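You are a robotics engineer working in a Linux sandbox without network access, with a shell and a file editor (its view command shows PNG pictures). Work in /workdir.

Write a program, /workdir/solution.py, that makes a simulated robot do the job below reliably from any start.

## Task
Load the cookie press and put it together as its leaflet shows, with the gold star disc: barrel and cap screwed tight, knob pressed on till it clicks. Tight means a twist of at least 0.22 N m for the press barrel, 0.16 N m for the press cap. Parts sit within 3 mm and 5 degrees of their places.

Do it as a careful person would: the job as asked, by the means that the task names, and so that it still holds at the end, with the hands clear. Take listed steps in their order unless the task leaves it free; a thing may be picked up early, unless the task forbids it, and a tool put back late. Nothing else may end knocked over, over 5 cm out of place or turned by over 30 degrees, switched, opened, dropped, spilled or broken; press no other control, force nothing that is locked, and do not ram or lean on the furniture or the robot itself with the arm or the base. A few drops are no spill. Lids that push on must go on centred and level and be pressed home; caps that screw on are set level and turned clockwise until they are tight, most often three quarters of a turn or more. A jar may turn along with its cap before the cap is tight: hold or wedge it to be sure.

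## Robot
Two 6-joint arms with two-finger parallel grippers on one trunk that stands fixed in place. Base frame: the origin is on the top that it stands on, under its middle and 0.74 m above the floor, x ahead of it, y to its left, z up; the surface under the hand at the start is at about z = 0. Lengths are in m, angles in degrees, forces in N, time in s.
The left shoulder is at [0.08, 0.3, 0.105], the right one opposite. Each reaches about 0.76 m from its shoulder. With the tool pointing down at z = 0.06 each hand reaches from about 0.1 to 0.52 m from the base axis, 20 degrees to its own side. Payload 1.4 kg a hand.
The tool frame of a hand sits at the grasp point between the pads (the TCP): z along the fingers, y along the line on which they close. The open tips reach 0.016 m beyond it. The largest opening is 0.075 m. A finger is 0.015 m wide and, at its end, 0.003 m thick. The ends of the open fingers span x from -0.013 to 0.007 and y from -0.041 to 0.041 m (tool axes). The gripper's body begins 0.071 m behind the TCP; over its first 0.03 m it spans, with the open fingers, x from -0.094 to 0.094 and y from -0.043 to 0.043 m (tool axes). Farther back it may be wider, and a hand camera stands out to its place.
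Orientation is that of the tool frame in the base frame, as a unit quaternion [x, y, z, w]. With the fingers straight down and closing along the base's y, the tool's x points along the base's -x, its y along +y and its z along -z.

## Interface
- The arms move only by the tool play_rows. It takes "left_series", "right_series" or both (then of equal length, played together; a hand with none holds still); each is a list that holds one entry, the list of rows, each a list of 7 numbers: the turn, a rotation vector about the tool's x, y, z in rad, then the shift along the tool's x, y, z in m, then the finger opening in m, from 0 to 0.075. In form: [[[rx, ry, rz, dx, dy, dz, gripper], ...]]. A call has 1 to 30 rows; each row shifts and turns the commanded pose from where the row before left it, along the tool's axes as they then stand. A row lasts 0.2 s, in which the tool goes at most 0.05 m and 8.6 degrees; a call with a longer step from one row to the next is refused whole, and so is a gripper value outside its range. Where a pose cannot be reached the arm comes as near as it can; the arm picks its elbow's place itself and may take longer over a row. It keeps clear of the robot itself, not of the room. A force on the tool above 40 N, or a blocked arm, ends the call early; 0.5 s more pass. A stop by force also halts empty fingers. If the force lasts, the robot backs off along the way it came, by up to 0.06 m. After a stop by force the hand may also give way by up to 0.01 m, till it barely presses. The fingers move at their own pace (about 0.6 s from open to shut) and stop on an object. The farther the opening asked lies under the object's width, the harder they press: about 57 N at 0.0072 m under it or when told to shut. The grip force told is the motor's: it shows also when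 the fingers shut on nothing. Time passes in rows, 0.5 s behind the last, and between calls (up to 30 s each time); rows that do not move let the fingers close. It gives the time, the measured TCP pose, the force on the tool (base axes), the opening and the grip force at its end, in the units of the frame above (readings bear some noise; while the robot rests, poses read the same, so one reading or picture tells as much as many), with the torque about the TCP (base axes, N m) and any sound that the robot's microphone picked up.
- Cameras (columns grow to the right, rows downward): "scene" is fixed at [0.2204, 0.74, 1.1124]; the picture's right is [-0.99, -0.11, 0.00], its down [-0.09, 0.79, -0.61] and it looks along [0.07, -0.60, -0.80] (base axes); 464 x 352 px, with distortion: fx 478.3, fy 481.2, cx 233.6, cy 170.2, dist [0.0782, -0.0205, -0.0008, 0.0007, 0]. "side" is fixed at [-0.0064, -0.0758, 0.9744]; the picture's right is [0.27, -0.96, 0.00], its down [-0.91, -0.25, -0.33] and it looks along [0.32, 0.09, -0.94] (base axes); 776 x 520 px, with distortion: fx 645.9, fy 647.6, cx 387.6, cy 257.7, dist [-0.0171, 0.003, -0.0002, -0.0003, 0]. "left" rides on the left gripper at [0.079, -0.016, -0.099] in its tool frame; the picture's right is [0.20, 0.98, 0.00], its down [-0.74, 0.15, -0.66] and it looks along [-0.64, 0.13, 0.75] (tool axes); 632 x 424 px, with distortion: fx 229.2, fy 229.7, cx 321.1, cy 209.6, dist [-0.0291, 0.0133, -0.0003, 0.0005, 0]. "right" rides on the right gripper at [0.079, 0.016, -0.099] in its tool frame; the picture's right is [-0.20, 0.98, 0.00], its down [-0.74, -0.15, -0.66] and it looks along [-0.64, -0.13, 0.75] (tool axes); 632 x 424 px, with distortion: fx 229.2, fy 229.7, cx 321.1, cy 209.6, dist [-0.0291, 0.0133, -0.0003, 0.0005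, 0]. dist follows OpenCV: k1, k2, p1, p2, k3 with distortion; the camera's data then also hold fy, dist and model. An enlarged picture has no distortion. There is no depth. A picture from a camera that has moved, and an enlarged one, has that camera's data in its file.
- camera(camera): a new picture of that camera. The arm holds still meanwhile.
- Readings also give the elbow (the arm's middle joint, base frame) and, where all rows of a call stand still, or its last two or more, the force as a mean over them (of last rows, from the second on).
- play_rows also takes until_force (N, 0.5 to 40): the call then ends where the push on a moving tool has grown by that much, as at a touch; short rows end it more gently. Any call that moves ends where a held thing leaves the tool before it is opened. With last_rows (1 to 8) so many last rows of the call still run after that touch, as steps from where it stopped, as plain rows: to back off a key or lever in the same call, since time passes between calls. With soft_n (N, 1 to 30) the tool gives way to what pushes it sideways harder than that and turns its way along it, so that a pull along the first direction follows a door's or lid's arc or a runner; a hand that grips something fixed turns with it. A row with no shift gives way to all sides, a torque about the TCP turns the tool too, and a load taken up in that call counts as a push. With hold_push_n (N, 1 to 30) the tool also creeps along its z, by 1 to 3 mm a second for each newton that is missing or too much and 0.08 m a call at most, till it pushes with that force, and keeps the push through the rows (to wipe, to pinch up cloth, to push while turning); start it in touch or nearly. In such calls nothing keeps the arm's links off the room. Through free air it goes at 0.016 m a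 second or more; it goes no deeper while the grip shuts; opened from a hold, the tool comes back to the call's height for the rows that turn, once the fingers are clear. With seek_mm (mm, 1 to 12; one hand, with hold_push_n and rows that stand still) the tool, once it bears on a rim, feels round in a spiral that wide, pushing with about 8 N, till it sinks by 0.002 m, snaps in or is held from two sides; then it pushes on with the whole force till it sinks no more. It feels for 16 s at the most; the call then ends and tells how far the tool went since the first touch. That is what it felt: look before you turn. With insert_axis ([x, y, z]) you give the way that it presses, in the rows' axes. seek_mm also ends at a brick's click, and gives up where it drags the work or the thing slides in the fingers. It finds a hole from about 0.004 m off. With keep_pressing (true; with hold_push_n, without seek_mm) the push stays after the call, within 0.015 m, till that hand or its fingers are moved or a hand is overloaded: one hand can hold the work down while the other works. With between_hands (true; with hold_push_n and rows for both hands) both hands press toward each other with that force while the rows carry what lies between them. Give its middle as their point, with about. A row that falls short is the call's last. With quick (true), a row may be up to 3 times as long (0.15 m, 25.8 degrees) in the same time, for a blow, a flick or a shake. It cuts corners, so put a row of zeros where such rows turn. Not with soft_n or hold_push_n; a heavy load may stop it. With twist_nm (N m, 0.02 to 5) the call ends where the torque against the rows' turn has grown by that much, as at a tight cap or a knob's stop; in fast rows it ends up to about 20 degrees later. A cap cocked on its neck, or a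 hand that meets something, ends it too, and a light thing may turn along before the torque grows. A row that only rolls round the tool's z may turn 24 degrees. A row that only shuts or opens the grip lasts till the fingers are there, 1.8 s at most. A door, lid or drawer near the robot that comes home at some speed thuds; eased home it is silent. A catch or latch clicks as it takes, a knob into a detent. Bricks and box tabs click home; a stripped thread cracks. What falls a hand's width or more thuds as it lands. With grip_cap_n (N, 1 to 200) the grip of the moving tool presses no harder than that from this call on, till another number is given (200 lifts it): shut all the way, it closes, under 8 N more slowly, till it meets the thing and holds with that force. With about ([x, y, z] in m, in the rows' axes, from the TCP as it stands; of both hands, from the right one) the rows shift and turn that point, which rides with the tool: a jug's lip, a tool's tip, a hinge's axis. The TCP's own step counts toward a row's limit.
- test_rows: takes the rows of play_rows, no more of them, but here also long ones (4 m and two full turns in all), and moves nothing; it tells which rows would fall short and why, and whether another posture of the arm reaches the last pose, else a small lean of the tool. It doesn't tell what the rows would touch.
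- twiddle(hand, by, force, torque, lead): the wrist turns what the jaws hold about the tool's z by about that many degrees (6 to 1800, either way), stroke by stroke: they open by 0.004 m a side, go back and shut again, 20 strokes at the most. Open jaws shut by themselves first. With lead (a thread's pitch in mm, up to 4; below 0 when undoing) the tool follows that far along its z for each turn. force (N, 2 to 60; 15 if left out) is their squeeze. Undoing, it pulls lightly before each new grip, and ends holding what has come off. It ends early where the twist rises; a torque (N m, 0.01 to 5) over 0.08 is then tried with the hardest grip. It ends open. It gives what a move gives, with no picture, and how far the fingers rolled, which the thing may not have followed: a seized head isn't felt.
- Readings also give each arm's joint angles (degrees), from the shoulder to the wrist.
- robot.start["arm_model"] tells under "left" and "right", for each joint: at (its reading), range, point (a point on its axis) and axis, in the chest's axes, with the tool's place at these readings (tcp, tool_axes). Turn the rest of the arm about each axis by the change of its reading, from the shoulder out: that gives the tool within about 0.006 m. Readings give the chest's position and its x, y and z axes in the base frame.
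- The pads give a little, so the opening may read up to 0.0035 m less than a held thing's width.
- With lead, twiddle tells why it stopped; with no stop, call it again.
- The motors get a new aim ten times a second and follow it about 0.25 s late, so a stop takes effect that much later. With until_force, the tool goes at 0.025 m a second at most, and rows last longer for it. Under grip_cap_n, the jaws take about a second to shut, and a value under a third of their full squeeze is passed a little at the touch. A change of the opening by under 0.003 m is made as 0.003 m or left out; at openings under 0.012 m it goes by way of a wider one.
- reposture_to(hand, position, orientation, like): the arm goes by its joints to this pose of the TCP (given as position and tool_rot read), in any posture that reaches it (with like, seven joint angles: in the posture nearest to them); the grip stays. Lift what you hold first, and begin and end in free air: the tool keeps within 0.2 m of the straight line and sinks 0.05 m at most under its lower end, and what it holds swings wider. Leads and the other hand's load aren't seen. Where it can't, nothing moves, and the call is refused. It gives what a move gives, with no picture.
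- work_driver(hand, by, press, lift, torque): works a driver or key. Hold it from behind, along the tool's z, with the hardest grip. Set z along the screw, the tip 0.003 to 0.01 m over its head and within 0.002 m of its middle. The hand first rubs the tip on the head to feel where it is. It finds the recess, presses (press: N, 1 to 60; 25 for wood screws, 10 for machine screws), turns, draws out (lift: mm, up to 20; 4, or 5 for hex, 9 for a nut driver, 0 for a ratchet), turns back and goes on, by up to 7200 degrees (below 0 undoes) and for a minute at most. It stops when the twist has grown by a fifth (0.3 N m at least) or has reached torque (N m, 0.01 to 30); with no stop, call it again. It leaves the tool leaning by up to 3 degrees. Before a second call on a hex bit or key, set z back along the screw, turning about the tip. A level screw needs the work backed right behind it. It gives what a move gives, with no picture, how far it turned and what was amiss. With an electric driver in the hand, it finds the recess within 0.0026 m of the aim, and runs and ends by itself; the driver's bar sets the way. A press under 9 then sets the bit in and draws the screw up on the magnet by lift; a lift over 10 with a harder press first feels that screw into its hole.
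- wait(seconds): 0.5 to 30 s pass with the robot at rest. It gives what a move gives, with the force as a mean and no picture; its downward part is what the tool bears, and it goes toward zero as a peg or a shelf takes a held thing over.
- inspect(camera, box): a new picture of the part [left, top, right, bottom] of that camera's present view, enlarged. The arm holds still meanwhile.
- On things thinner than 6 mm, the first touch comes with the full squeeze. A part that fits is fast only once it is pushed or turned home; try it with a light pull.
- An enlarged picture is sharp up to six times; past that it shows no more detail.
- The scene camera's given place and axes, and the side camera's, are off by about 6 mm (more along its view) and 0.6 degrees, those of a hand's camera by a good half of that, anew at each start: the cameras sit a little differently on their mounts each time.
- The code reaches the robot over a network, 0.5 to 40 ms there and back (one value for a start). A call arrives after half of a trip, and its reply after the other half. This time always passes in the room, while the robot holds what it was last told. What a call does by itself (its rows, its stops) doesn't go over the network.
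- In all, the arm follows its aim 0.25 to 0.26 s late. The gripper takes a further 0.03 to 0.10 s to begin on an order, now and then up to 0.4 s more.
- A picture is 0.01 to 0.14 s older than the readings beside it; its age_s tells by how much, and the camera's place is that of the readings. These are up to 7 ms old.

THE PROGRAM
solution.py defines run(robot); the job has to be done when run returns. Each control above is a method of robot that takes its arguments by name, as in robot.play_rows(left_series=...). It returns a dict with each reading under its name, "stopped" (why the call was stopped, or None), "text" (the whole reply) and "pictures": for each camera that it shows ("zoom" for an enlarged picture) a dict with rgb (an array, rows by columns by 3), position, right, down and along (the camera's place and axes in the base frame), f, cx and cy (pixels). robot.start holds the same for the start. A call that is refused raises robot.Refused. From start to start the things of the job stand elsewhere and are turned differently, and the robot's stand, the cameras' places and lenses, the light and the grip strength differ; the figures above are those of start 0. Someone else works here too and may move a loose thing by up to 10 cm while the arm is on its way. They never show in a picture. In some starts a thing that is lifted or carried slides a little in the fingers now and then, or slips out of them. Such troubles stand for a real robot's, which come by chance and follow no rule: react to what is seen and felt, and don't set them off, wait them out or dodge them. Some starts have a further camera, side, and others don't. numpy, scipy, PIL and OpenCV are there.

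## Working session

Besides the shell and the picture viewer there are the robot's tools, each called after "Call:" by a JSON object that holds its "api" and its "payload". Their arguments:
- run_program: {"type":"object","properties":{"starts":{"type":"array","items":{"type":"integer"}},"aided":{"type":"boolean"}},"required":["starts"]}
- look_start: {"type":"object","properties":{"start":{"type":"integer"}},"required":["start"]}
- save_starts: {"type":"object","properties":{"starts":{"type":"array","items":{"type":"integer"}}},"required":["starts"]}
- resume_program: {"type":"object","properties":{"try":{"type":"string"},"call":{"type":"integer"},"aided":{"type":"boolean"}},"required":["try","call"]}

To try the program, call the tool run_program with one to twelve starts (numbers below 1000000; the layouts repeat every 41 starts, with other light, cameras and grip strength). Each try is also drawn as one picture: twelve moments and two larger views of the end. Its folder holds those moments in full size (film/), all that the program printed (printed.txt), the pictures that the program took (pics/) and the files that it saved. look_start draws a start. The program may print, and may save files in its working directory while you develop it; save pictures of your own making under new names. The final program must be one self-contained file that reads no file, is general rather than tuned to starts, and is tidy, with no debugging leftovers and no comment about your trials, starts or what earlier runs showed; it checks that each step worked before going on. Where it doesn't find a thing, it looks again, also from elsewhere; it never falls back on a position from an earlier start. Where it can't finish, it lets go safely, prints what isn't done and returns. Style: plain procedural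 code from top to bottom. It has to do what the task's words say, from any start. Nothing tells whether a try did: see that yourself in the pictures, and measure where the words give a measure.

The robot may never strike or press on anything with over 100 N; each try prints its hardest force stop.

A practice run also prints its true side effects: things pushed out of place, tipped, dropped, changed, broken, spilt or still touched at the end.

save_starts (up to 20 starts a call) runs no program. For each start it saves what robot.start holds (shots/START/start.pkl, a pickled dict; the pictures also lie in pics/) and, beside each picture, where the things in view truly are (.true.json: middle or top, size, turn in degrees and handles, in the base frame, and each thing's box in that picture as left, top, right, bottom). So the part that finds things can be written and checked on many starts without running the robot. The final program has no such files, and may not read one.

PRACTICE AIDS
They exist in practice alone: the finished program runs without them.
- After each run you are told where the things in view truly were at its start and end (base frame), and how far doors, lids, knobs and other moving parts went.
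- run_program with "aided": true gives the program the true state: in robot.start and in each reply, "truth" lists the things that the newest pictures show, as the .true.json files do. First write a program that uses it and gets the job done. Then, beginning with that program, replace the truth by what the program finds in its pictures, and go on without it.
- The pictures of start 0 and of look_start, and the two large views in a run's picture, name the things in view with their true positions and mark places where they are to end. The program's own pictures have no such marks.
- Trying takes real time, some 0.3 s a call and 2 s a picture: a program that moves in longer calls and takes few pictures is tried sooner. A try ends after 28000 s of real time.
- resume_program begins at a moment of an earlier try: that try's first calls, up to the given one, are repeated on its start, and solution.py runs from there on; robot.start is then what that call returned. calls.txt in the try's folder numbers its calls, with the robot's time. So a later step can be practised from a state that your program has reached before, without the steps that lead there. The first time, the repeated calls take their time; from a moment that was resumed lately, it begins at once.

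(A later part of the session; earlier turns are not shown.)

View /workdir/runs/076_start35/film.png

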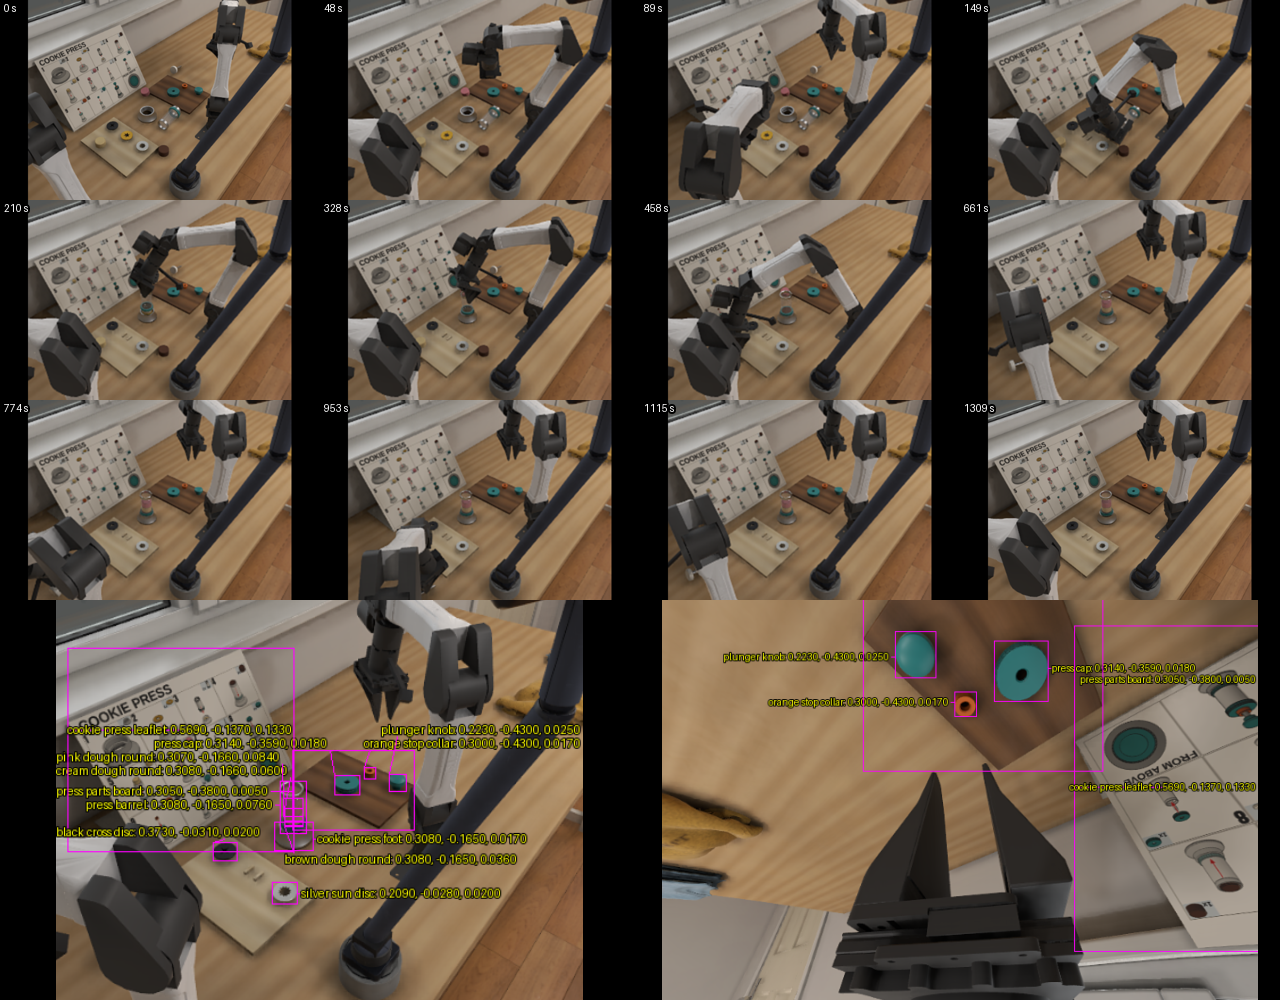

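```bash
cd /workdir && ls src && wc -l src/* && cat src/d_plan.py
```

```text
a_arm.py
b_sight.py
c_find.py
d_plan.py
e_act.py
f_build.py
g_knob.py
h_run.py
x_dev.py
y_run.py
   284 src/a_arm.py
   314 src/b_sight.py
   325 src/c_find.py
   235 src/d_plan.py
   356 src/e_act.py
   350 src/f_build.py
   107 src/g_knob.py
   114 src/h_run.py
    44 src/x_dev.py
     5 src/y_run.py
  2134 total


# ---------------------------------------------------------------- keeping clear

# Balls that enclose a link, with some room to spare: x, y, z and radius in the link's frame.
UPPER_BALLS = np.array([(0, 0, z, 45) for z in (0, 70, 140, 205, 264)])
FORE_BALLS = np.array([(-45, 0, 50, 50), (-35, 0, 120, 42), (-18, 0, 190, 42), (0, 0, 252, 50)])
WRIST_BALLS = np.array([(0, 0, 74, 48), (-45, 0, 74, 42), (-80, 0, 74, 42)])
PALM_BALLS = np.array([(-44, 0, -135, 42), (-44, 0, -100, 42), (20, 0, -112, 22), (48, 0, -112, 22)]
                      + [(x, y, -74, 24) for x in (-80, -44, -8) for y in (-30, 0, 30)])
FINGER_BALLS = np.array([(5, 1.5, 13.5, 2.5), (-5, 1.5, 13.5, 2.5), (4, 2.5, 4, 4), (-12, 2.5, 2, 4),
                         (2, 4, -10, 6.5), (-14, 4, -12, 6.5), (-27, 4, -12, 6.5), (-2, 10, -28, 11),
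                         (-22, 10, -30, 11), (-41, 10, -30, 11), (-5, 14, -48, 15), (-33, 14, -50, 15),
                         (-60, 14, -48, 15), (-84, 14, -58, 15)])
STAND_BALLS = np.array([(60, 300, z, 62) for z in (60, 110)]
                       + [(-10, 0, z, 52) for z in (30, 75)] + [(-50, 0, z, 55) for z in range(120, 500, 80)])
BASE_PLATE = np.array([(24, 200, -50), (94, 400, 53)])  # two corners of the space over the left one
BOARD = np.array([125.0, 85.0, 10.0])
WALL = 690.0
LEAFLET_WIDTH, LEAFLET_LENGTH, LEAFLET_LEAN = 420.0, 300.0, 28.0


def arm_balls(hand, link_poses, gap):
    """Centres and radii of the balls about an arm, from the shoulder out to what it holds."""
    upper, fore, wrist, tool = link_poses
    fingers = FINGER_BALLS + [0, gap / 2, 0, 0]
    on_tool = [PALM_BALLS, [(*origin(MOUNT[hand]), 36)], fingers, fingers * [1, -1, 1, 1]]
    if arms[hand]["held"]:
        name, grasp = arms[hand]["held"]
        heights = np.linspace(8, LENGTH[name] - 8, int(LENGTH[name] / 25) + 1)
        on_tool.append([(*origin(grasp, height), RADIUS[name] + 2) for height in heights])
    groups = ((upper, UPPER_BALLS), (fore, FORE_BALLS), (wrist, WRIST_BALLS), (tool, np.vstack(on_tool)))
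    return (np.concatenate([apply(link, balls[:, :3]) for link, balls in groups], axis=-2),
            np.concatenate([balls[:, 3] for link, balls in groups]))


@lru_cache(maxsize=None)
def distances_around(name):
    """The distance from a part, holes left out, as a map over height and radius in mm."""
    inside = np.zeros((330, 140), np.uint8)
    cv2.fillPoly(inside, [np.int32(16 * (np.array(SECTIONS[name])[:, :2] + [0, 110]))], 1, shift=4)
    inside = np.maximum.accumulate(inside[:, ::-1], axis=1)[:, ::-1]
    return cv2.distanceTransform(np.uint8(inside == 0), cv2.DIST_L2, 5)


def box_distance(pose, low, high, points):
    local = apply(inv(pose), points)
    outside = np.maximum(low - local, local - high)
    return norm(np.maximum(outside, 0), axis=-1) + np.minimum(outside.max(axis=-1), 0)


def ball_distance(centres, radii, points):
    return (cdist(points.reshape(-1, 3), centres) - radii).min(axis=1).reshape(points.shape[:-1])


def room_at(points):
    """The distance from these points to the things on the table."""
    room = WALL - points[..., 0]
    for name, pose in places.items():
        local = apply(inv(pose), points)
        row = np.clip(local[..., 2] + 110.5, 0, 329).astype(int)
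        column = np.clip(np.hypot(local[..., 0], local[..., 1]) + 0.5, 0, 139).astype(int)
        room = np.minimum(room, distances_around(name)[row, column])
    for pose in job["boards"]:
        room = np.minimum(room, box_distance(pose, -BOARD - 3, BOARD + [3, 3, 0], points))
    if job["leaflet"] is not None:
        half = LEAFLET_WIDTH / 2 + 6
        room = np.minimum(room, box_distance(job["leaflet"], (0, -half, -300),
                                             (300, half, LEAFLET_LENGTH + 6), points))
    return room


def to_the_left(points):
    return points * [1, 0, 1] + abs(points) * Y


def room_around(hand, joints, gap):
    """The distance from each ball of this arm to anything else, for one posture or many.
    The robot refuses to come near its base plates as it reads its pose, so that counts too."""
    centres, radii = arm_balls(hand, true_links(hand, joints), gap)
    as_read = arm_balls(hand, links(hand, joints), gap)[0]
    room = np.minimum(centres[..., 2], room_at(centres))
    upper, fore = len(UPPER_BALLS), len(UPPER_BALLS) + len(FORE_BALLS)
    outer, other = centres[..., upper:, :], other_hand(hand)
    other_arm = arm_balls(other, true_links(other, arms[other]["post"]), arms[other]["gap"])
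    plates = box_distance(np.eye(4), *BASE_PLATE, to_the_left(np.array([outer, as_read[..., upper:, :]])))
    body = ball_distance(STAND_BALLS[:, :3], STAND_BALLS[:, 3], to_the_left(outer))
    body = np.minimum(body, plates.min(axis=0) - 9)
    body += np.maximum(radii[upper:] - 22, 0)  # the body's own outline has room to spare for these
    room[..., upper:] = np.minimum.reduce([room[..., upper:], body, ball_distance(*other_arm, outer)])
    own = norm(centres[..., fore:, None, :] - centres[..., None, :upper - 1, :], axis=-1) - radii[:upper - 1]
    room[..., fore:] = np.minimum(room[..., fore:], own.min(axis=-1))
    return room - radii


def clearance(hand, joints, gap):
    return room_around(hand, joints, gap).min(axis=-1)


# ---------------------------------------------------------------- moving

# Postures of the right arm; the left arm's are their mirror images.
PARKED = (-30, -5, 92, 83, 0, 0)
VIEWS = [(41, -17, 106, 79, -11, 42), (52, 11, 69, 81, -10, 69), (45, 6, 92, 56, -35, 100),
         (61, -9, 112, 83, 44, -79), (35, -20, 116, 79, 45, -96), (7, -7, 110, 83, 40, -99)]
BLOCKED = 2.5  # a joint that trails its command by more than this has met something
JOINT_WEIGHTS = np.array([1.0, 1.0, 0.8, 0.5, 0.5, 0.3])


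def other_hand(hand):
    return HANDS[1 - HANDS.index(hand)]


def posture(hand, joints):
    return np.array(joints, float) * (1 if hand == "right" else np.array([-1, 1, 1, 1, -1, -1]))


def joint_distance(one, other):
    return norm((one - other) * JOINT_WEIGHTS, axis=-1)


def find_path(hand, goal):
    """Postures that lead to the goal clear of everything, or None."""
    start, gap = arms[hand]["joints"], arms[hand]["gap"]
    start_room, goal_room = clearance(hand, np.array([start, goal]), gap) - 1.5
    random = job["random"]
    nodes = start + random.uniform(-0.1, 1.1, (400, 1)).clip(0, 1) * (goal - start)
    nodes += random.normal(size=(400, 6)) * random.uniform(0.2, 1.5, (400, 1)) * [15, 15, 18, 22, 22, 25]
    nodes = nodes[joint_room(nodes) > 3]
    nodes = np.vstack([start, goal, nodes[clearance(hand, nodes, gap) > 18][:90]])
    lengths = joint_distance(nodes[:, None], nodes) + 5
    checked = set()
    for _ in range(300):
        before = dijkstra(lengths, indices=1, return_predecessors=True)[1]
        if before[0] < 0:
            break
        route = [0]
        while route[-1] != 1:
            route.append(before[route[-1]])
        for one, other in set(zip(route, route[1:])) - checked:
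            line = np.linspace(nodes[one], nodes[other], int(lengths[one, other] / 1.2))
            needed = np.minimum(start_room + joint_distance(line, start),
                                goal_room + joint_distance(line, goal))
            if np.any(clearance(hand, line, gap) < np.minimum(needed, 14)):
                lengths[one, other] = lengths[other, one] = 0
                break
            checked.add((one, other))
        else:
            return list(nodes[route[1:]])
    return None


def miss(hand, goal):
    """By how many mm and degrees the tool reads off this posture."""
    move = inv(links(hand, arms[hand]["joints"])[3]) @ links(hand, goal)[3]
    return norm(origin(move)), norm(turn_of(move))


def settle(hand, goal, tolerance):
    """The joints stick short of their command, so lead it a little beyond what is missing."""
    for _ in range(6):
        distance, angle = miss(hand, goal)
        if distance < tolerance and angle < max(tolerance, 1) or strain(hand) > BLOCKED:
            break
        drive(hand, [arms[hand]["command"] + 0.7 * (goal - arms[hand]["joints"])], 10)


def travel(hand, goal):
    """Go to a posture by a free way, with the other arm at its post."""
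    other = other_hand(hand)
    if job["busy"] == other:
        travel(other, arms[other]["post"])
    job["busy"] = hand
    for _ in range(4):
        path = find_path(hand, goal)
        if path:
            stopped = drive(hand, path, 20 if arms[hand]["held"] else 30)
            if stopped and stopped != "out of reach":
                raise Trouble(f"the {hand} arm was stopped on its way: {stopped}")
            if strain(hand) < BLOCKED:
                zero_strain(hand)
            settle(hand, goal, 3)
            if miss(hand, goal)[0] < 8:
                return
            relax(hand)
    raise Trouble(f"the {hand} arm finds no way")


def straight_path(hand, goal):
    """Postures that take the tool in a straight line to this true pose."""
    start = tool_pose(hand)
    move = inv(start) @ goal
    shares = np.linspace(0, 1, int(max(norm(origin(move)) / 10, norm(turn_of(move)) / 6)) + 2)[1:]
    path = joints_for(hand, start @ shift(shares[:, None] * origin(move)) @ spin(turn_of(move), shares))
    if joint_room(path).min() < -1:
        raise Trouble(f"the {hand} arm can't reach that far")
    return path


def slide(hand, goal, tolerance=1.5, step=12):
    """Move the tool straight to a true pose."""
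    path = straight_path(hand, goal)
    stopped = drive(hand, path, step)
    if not stopped:
        settle(hand, path[-1], tolerance)
    if (stopped or strain(hand) > BLOCKED) and miss(hand, path[-1])[0] > tolerance + 2:
        relax(hand)
        raise Trouble(f"the {hand} hand did not get there: {stopped or 'it met something'}")


def survey():
    """Look over the table with both hands' cameras."""
    for hand in HANDS:
        slide(hand, shift([-25, 0, 20]) @ tool_pose(hand) @ spin(Y, -10), 5)
        drive(hand, [posture(hand, PARKED)], 30)
    digests = []
    for hand in HANDS:
        calibrate_mount(hand)
        for view in VIEWS:
            travel(hand, posture(hand, view))
            survey_view(hand, digests)
    find_board(digests, ("cap", "collar"))
    find_board(digests, ("gold disc", "silver disc", "black disc"))


def begin(robot):
    job.update(robot=robot, random=np.random.default_rng(1), leaflet=None, boards=[], sightings=[], busy=None,
               stack={"foot": 0.0}, failures=0, misses=0, doubts=0, clicked=False, free=HANDS)
    places.clear()
    for hand in HANDS:
        arms[hand] = {"error": USUAL_ERROR, "mount": MOUNT[hand], "opening": 75.0, "held": None,
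                      "wood": [], "post": posture(hand, PARKED)}
    take_readings(robot.start)
    for hand in HANDS:
        arms[hand]["command"] = arms[hand]["joints"]
```

```bash
cd /workdir && cat src/e_act.py
```

```text
# ---------------------------------------------------------------- picking up and putting down

# For each part: the heights at which it may be gripped, its width there, and the squeeze in N.
GRIPS = {
    "gold disc": ((8.5, 10), 45.6, 20),
    "barrel": ((92, 80, 68), 47.3, 60),
    "brown dough": ((22, 20, 15), 39, 20),
    "cream dough": ((22, 20, 15), 39, 20),
    "pink dough": ((22, 20, 15), 39, 20),
    "plunger": ((58, 48, 32), 11, 30),
    "cap": ((12, 14, 4), 56.9, 60),
    "collar": ((12, 14), 26, 20),
    "knob": ((20, 22, 24, 17), 38, 50),
}
SOFT = ("brown dough", "cream dough", "pink dough")
EITHER_WAY_UP = (*SOFT, "gold disc", "collar")
PAD = 8.0          # from the tool's origin to the middle of the pads
NARROWER = 8.0     # in a tight place the fingers open this much less
STAND_OFF = 45.0   # how far back the hand stands to look before and after it grips
HALF_WAY = 24.0    # where it stops for a last look
ROLLS = np.arange(0.0, 360.0, 10.0)
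# With a positive lean the camera sees past the held part's side, down to where it is to go.
FITTING_LEANS = np.array([10, 17, 24, 31, 38, 45])
ALL_LEANS = np.r_[-66, -59, -52, -45, -38, -30, -20, -10, 0, FITTING_LEANS, 52, 60, 68]
SIDEWAYS_LEANS = np.outer([-1, 1], [75, 90, 105, 120, 128, 134, 139, 144, 150]).ravel()


def opening_for(name):
    return min(75.0, GRIPS[name][1] + 18)


def fitting_leans(name):
    """The camera would lose sight of the foot if the tall barrel were held at a strong lean."""
    return FITTING_LEANS[FITTING_LEANS < 35] if name == "barrel" else FITTING_LEANS


def grasp_poses(height, leans, cant=0):
    """The tool in a part's frame, with the pads at this height and leaning about their line."""
    return shift(height * Z) @ spin(X, cant) @ spin(Y, 180.0 - leans) @ shift(-PAD * Z)


def posture_costs(hand, stages, gap, overlap=0):
    """What it costs to pass through these tool poses, listed stage by stage; infinite if it can't."""
    joints = joints_for(hand, np.array(stages))
    slack = np.minimum(joint_room(joints), np.nan_to_num(joints[..., 2]) - 30).min(axis=0)
    costs = np.full(slack.shape, np.inf)
    usable = slack > 4
    if usable.any():
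        joints = joints[:, usable]
        room = room_around(hand, joints, gap).min(axis=0)
        awkward = ((joints[0] - [0, 20, 90, 55, 0, 0]) / [120, 70, 90, 110, 70, 130]) ** 2
        costs[usable] = np.where(room.min(axis=-1) > -overlap, np.exp(-room / 6).sum(axis=-1) / 2
                                 + 8 / slack[usable] + awkward.sum(axis=-1), np.inf)
    return costs


def plan_grasp(name, goal_stages, goal_costs, leans, overlap=0):
    """The best hand, pose and grasp for taking a part to one of these goals, or None.
    In a tight place the hand may use up some of its spare room, and take the knob at a slant."""
    poses = [above_table(name, places[name])]
    if name in EITHER_WAY_UP:
        poses.append(poses[0] @ shift(LENGTH[name] * Z) @ spin(X, 180))
        poses = [pose for pose in poses if axis_of(pose)[2] > -0.5]
    poses = np.concatenate([pose @ spin(Z, ROLLS) for pose in poses])
    cants = (0, -14, 14) if overlap and name == "knob" else (0,)
    best, plan = np.inf, None
    for hand, (rank, height), cant in product(job["free"], enumerate(GRIPS[name][0]), cants):
        grasps = grasp_poses(height, leans, cant)
        tools = poses @ grasps[:, None]
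        stages = [tools, tools @ shift(-HALF_WAY * Z), tools @ shift(-STAND_OFF * Z),
                  shift(STAND_OFF * Z) @ tools]
        picks = posture_costs(hand, stages, opening_for(name) - NARROWER * (overlap > 0), overlap)
        picks += 6 * tools[..., 2, 1] ** 2 + job["failures"] * job["random"].uniform(0, 1.5, picks.shape)
        possible = np.isfinite(picks).any(axis=1)
        if possible.any():
            grasps, picks = grasps[possible], picks[possible]
            stages = [goals @ grasps[:, None] for goals in goal_stages]
            puts = posture_costs(hand, [*stages, stages[0] @ shift(-STAND_OFF * Z)], opening_for(name))
            puts += goal_costs + 6 * stages[0][..., 2, 1] ** 2
            costs = picks.min(axis=1) + puts.min(axis=1) + rank
            costs += ((leans[possible].clip(-70, 70) - 22) / 40) ** 2
            k = costs.argmin()
            if costs[k] < best:
                best, plan = costs[k], (hand, poses[picks[k].argmin()], grasps[k])
    print("  plan", name, plan and (plan[0], joints_for(plan[0], plan[1] @ plan[2]).round().tolist(), round(atan(plan[2][0, 2], -plan[2][2, 2])), round(origin(plan[2], PAD)[2])), round(best, 1), overlap)  # DEV
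    return plan


def nearest_like(pose, reference):
    """The same pose of a round part, rolled about its axis to be as near the reference as can be."""
    return (shift(origin(pose)) @ swing(axis_of(reference), axis_of(pose))
            @ shift(-origin(reference)) @ reference)


def search(name):
    """Find a part again: from where the busy hand is, then from the views over the table."""
    last = origin(places.get(name, tool_pose(job["busy"]))) * [1, 1, 0]
    views = [(hand, posture(hand, view)) for hand in job["free"] for view in VIEWS]
    eyes = [true_links(hand, joints)[3] @ MOUNT[hand] @ spin(X, 20) for hand, joints in views]
    order = np.argsort([angle_between(axis_of(eye), last - origin(eye)) + norm(last - origin(eye)) / 8
                        for eye in eyes])
    best, best_rating = None, 0.0
    for hand, joints in [(job["busy"], None)] + [views[k] for k in order]:
        if joints is not None:
            if clearance(hand, joints, arms[hand]["gap"]) < 15:
                continue
            travel(hand, joints)
        for pose, rating in detect(without_leaflet(overview(hand)), name):
            if rating > best_rating and is_resting(name, pose) and not is_taken(name, pose):
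                best, best_rating = pose, rating
        if best_rating > 0.62:
            break
    if best is None:
        job["misses"] += 1  # the next search is less particular
        raise Trouble(f"the {name} is nowhere to be seen")
    job["misses"] = 0
    places[name] = above_table(name, best)
    print("  found", name, origin(best), axis_of(best), round(best_rating, 2))  # DEV


def fits_gap(hand, name):
    return abs(arms[hand]["gap"] + 1.5 - GRIPS[name][1]) < 4.5


def least_rating(name):
    """What a close look at a part must rate at: less for the clear barrel, and less after doubts."""
    return (0.44 if name == "barrel" else 0.48) - 0.03 * min(job["doubts"], 3)


def look_at_held(hand, spread):
    """Measure how the part sits in the fingers; it is trouble if it no longer does.
    The fingers shut all the way when a hard part is lost, but not when dough is."""
    name, grasp = arms[hand]["held"]
    tool, fits = tool_pose(hand), []
    if not fits_gap(hand, name):
        raise Trouble(f"the {name} is not in the fingers")
    picture = close_up(hand, origin(tool @ grasp, LENGTH[name] / 2),
                       np.hypot(RADIUS[name], LENGTH[name] / 2) + 10)
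    if name in SOFT:
        squashed = np.diag([1, GRIPS[name][1] / (arms[hand]["gap"] + 0.7), 1, 1])
        picture["eye"] = tool @ squashed @ inv(tool) @ picture["eye"]
    for distance, angle in (spread, (5, 12), (8, 25)):
        fits.append(fit_shape(picture, alone(name), tool @ grasp, (distance, angle)))
        pose, rating = max(fits, key=lambda fit: fit[1])
        if rating < 0.55 or norm(origin(inv(tool) @ pose) - origin(grasp)) > 1: print("  held", name, round(rating, 2), origin(inv(tool) @ pose), axis_of(inv(tool) @ pose), "was", origin(grasp), "gap %.1f" % arms[hand]["gap"])  # DEV
        if rating > least_rating(name) + 0.03:
            break
    if name in SOFT and rating < 0.5:
        raise Trouble(f"the {name} is not in the fingers")
    if rating > 0.36:
        arms[hand]["held"] = name, nearest_like(inv(tool) @ pose, grasp)
    return held_pose(hand)


def held_pose(hand):
    return tool_pose(hand) @ arms[hand]["held"][1]


def squeeze(hand, name):
    """Shut the fingers on a part. They can overshoot far enough to dent dough, so on that they close
    by a short last step, and only till it just bears on them."""
    width, force = GRIPS[name][1:]
    if name not in SOFT:
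        set_fingers(hand, 0, force)
        return
    for squash in (2.3, 2.4, 3.1):
        set_fingers(hand, width - squash + 3.6)
        set_fingers(hand, width - squash, force)
        if job["reply"][hand + "_grasp_force"] > 0.4:
            break


def grip(hand, name):
    squeeze(hand, name)
    if not fits_gap(hand, name):
        raise Trouble(f"the fingers have not closed on the {name}")
    arms[hand]["held"] = name, inv(tool_pose(hand)) @ places.pop(name)


def approach(hand, tool, opening):
    """Stand off from a tool pose with this opening, which is set before or after as room allows."""
    goal = joints_for(hand, tool @ shift(-STAND_OFF * Z))
    is_roomier_here = (clearance(hand, arms[hand]["joints"], opening)
                       > clearance(hand, goal, arms[hand]["gap"]))
    if is_roomier_here:
        set_fingers(hand, opening)
    travel(hand, goal)
    if not is_roomier_here:
        set_fingers(hand, opening)


def take(name, hand, pose, grasp):
    """Grip a part as planned; False if it is no longer where the plan had it."""
    is_tight = clearance(hand, joints_for(hand, pose @ grasp), opening_for(name)) < -0.2
    approach(hand, pose @ grasp, opening_for(name) - NARROWER * is_tight)
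    for spread, distance in (((4, 6), HALF_WAY), ((2, 3), 0)):
        seen, rating = look_closely(hand, alone(name), pose, spread)
        print("  see", name, round(rating, 2), origin(seen) - origin(pose), round(angle_between(axis_of(seen), axis_of(pose)), 1))  # DEV
        if rating < least_rating(name):
            job["doubts"] += 1
            draw_back(hand, 25)
            search(name)
            return False
        places[name] = seen = nearest_like(seen, pose)
        if norm(origin(seen) - origin(pose)) > 12 or angle_between(axis_of(seen), axis_of(pose)) > 12:
            return False
        pose = seen
        slide(hand, pose @ grasp @ shift(-distance * Z), 1.0 + distance / HALF_WAY, 6)
    grip(hand, name)
    return True


def lift(hand):
    slide(hand, shift(STAND_OFF * Z) @ tool_pose(hand), 5)
    look_at_held(hand, (2, 5))


def draw_back(hand, distance=STAND_OFF):
    """Move the hand back along its fingers, by this much or as far as the arm reaches."""
    goals = tool_pose(hand) @ shift(-np.linspace(distance, 0, 6)[:, None] * Z)
    slide(hand, goals[np.argmax(joint_room(joints_for(hand, goals)) > -1)], 5)
    zero_strain(hand)


def release(hand):
    name = arms[hand]["held"][0]
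    width, force = GRIPS[name][1:]
    relax(hand)
    places[name], arms[hand]["held"] = held_pose(hand), None
    set_fingers(hand, width + 3, force)
    set_fingers(hand, opening_for(name))
    if name in SOFT and arms[hand]["gap"] < width + 4:  # the tips have caught inside the barrel
        squeeze(hand, name)
        slide(hand, shift(6 * Z) @ tool_pose(hand), 2)
        set_fingers(hand, opening_for(name))


def lower(hand, start, depth, make_up=0):
    """Go gently straight down from a pose, by this much or till it bears; how far it got.
    Friction holds the hand back a little, which so many further steps of 1 mm may make up for."""
    depths = np.linspace(0, depth, int(depth / 2) + 2)[1:]
    legs = np.split(depths, range(3, len(depths), 3)) + [np.array([depth + 1 + k]) for k in range(make_up)]
    lead = 0.6 * (arms[hand]["command"] - arms[hand]["joints"])  # the share that isn't friction
    for leg in legs:
        stopped = drive(hand, joints_for(hand, shift(-leg[:, None] * Z) @ start) + lead, 3)
        if stopped:
            raise Trouble(f"the {hand} hand was stopped on its way down: {stopped}")
        reached = origin(start)[2] - origin(tool_pose(hand))[2]
        if leg[-1] - reached > 6 or reached > depth - 0.7:
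            break
    print("  lower %.1f" % depth, origin(tool_pose(hand)) - origin(start), load_at(hand, origin(start)), "%.1f" % (leg[-1] - depth))  # DEV
    return reached


def free_spots(name, near):
    """For each hand, a few places on the bare table with room about them; what it costs to use them."""
    spots = np.array([(x, y, 5.0) for x in range(160, 480, 20) for y in range(-420, 440, 20)])
    room = room_at(spots) - RADIUS[name]
    way = norm((spots - near)[:, :2], axis=1)
    costs = 6 * np.exp(-room / 25) + way / 300 + 3 * (way < 60) + job["random"].uniform(0, 0.3, len(spots))
    costs += 6 * np.exp(-(norm(spots - origin(places["foot"]), axis=1) / 110) ** 2)
    costs[(room < 12) | (spots[:, 0] < 260) & (abs(abs(spots[:, 1]) - 300) < 120)] = np.inf
    reach = {hand: ((norm(spots - base_of(hand), axis=1) - 320) / 120) ** 2 for hand in HANDS}
    if name == "knob":  # the right hand fits it, while the left arm is at the press
        costs += np.maximum(spots[:, 1] - origin(places["foot"])[1], 0) / 50
        reach["left"] = np.maximum(reach["left"], reach["right"])
    chosen = {}
    for count, hand in enumerate(job["free"], 1):
        own = costs + reach[hand]
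        for k in np.argsort(own):
            if len(chosen) < 5 * count and all(norm(spots[k] - spots[other]) > 60 for other in chosen):
                chosen[k] = own[k]
    return spots[list(chosen)] * [1, 1, 0], np.array(list(chosen.values()))


def fitting_costs(name, spots):
    """What it would cost to take a part that stands on each of these spots to the press."""
    grasps = grasp_poses(GRIPS[name][0][0], fitting_leans(name))[:, None]
    tools = shift(spots)[:, None, None] @ spin(Z, ROLLS) @ grasps
    picks, puts = [tools, tools @ shift(-STAND_OFF * Z)], [poses @ grasps for poses in stages_for(name)]
    return np.min([posture_costs(hand, picks, opening_for(name)).min(axis=-1)
                   + posture_costs(hand, puts, opening_for(name)).min(axis=-1)
                   for hand in job["free"]], axis=(0, 2))


def table_goals(name, pose, upright):
    """Poses for a part on free spots, upright or lying so that it can be stood up next; their costs."""
    spots, costs = free_spots(name, origin(pose))
    tilts = (0,) if upright else (-92, 92)
    if name == "knob":  # it rights itself from a slant, and can lie on its stem or on its rim
        tilts = (0, -18, 18) if upright else (-64, 64, -101, 101)
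    turns = np.concatenate([spin(Z, ROLLS[::2 if tilt else 1]) @ spin(Y, tilt) for tilt in tilts])
    turns = turns @ shift(-LENGTH[name] / 2 * Z)
    goals = shift(spots)[:, None] @ shift(-lowest_point(name, turns)[:, None] * Z) @ turns
    costs = costs[:, None] - 10 * axis_of(turns)[:, 2]
    if upright:
        costs = costs + (fitting_costs(name, spots)[:, None] - 4).clip(0, 5)
    else:
        grasps = spin(Z, [0, 180]) @ grasp_poses(GRIPS[name][0][0], np.array([-59, 59]))[:, None]
        tools = goals @ grasps.reshape(-1, 1, 1, 4, 4)
        costs = costs + np.min([posture_costs(hand, [tools, tools @ shift(-STAND_OFF * Z)], opening_for(name))
                                for hand in job["free"]], axis=(0, 1)).clip(0, 20)
    return goals.reshape(-1, 4, 4), costs.ravel()


def carry(hand, stages, costs):
    """Bring the held part to the first stage of the best of these goals; the index of that goal."""
    name, grasp = arms[hand]["held"]
    tools = [poses @ inv(grasp) for poses in stages]
    arms[hand]["held"] = None
    costs = costs + posture_costs(hand, [*tools, tools[1] @ shift(-STAND_OFF * Z)], opening_for(name), 4)
    arms[hand]["held"] = name, grasp
    best = np.argmin(costs + 6 * tools[1][:, 2, 1] ** 2)
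    if np.isinf(costs[best]):
        raise Trouble(f"the {hand} hand has no way to set the {name} down")
    travel(hand, joints_for(hand, tools[0][best]))
    return best


def put_down(hand):
    """Set the held part down on a free spot of the table, and see where it has come to rest."""
    name = arms[hand]["held"][0]
    choices = [table_goals(name, held_pose(hand), upright) for upright in (True, False)]
    goals, costs = map(np.concatenate, zip(*choices))
    goal = goals[carry(hand, [shift(STAND_OFF * Z) @ goals, shift(2 * Z) @ goals], costs)]
    look_at_held(hand, (2, 4))
    start = shift(6 * Z) @ goal @ inv(arms[hand]["held"][1])
    slide(hand, start, 2, 8)
    lower(hand, start, 12)
    release(hand)
    draw_back(hand)
    places[name], rating = look_closely(hand, alone(name), places[name], (4, 10))
    print("  stood", name, round(rating, 2), origin(places[name]), axis_of(places[name]))  # DEV
    if rating < least_rating(name) + 0.05:
        search(name)


def plan_move(name):
    """A grasp that takes a part to a free spot: upright or, where none can do that, on its side."""
    for overlap in (0, 1, 4, 8, 12):
        for upright, leans in ((True, ALL_LEANS), (False, SIDEWAYS_LEANS)):
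            goals, costs = table_goals(name, places[name], upright)
            stages = [shift(2 * Z) @ goals, shift(STAND_OFF * Z) @ goals]
            plan = plan_grasp(name, stages, costs, leans, overlap)
            if plan:
                return plan
    raise Trouble(f"no hand can take the {name}")


def stand_up(name):
    hand, pose, grasp = plan_move(name)
    if take(name, hand, pose, grasp):
        lift(hand)
        put_down(hand)
```

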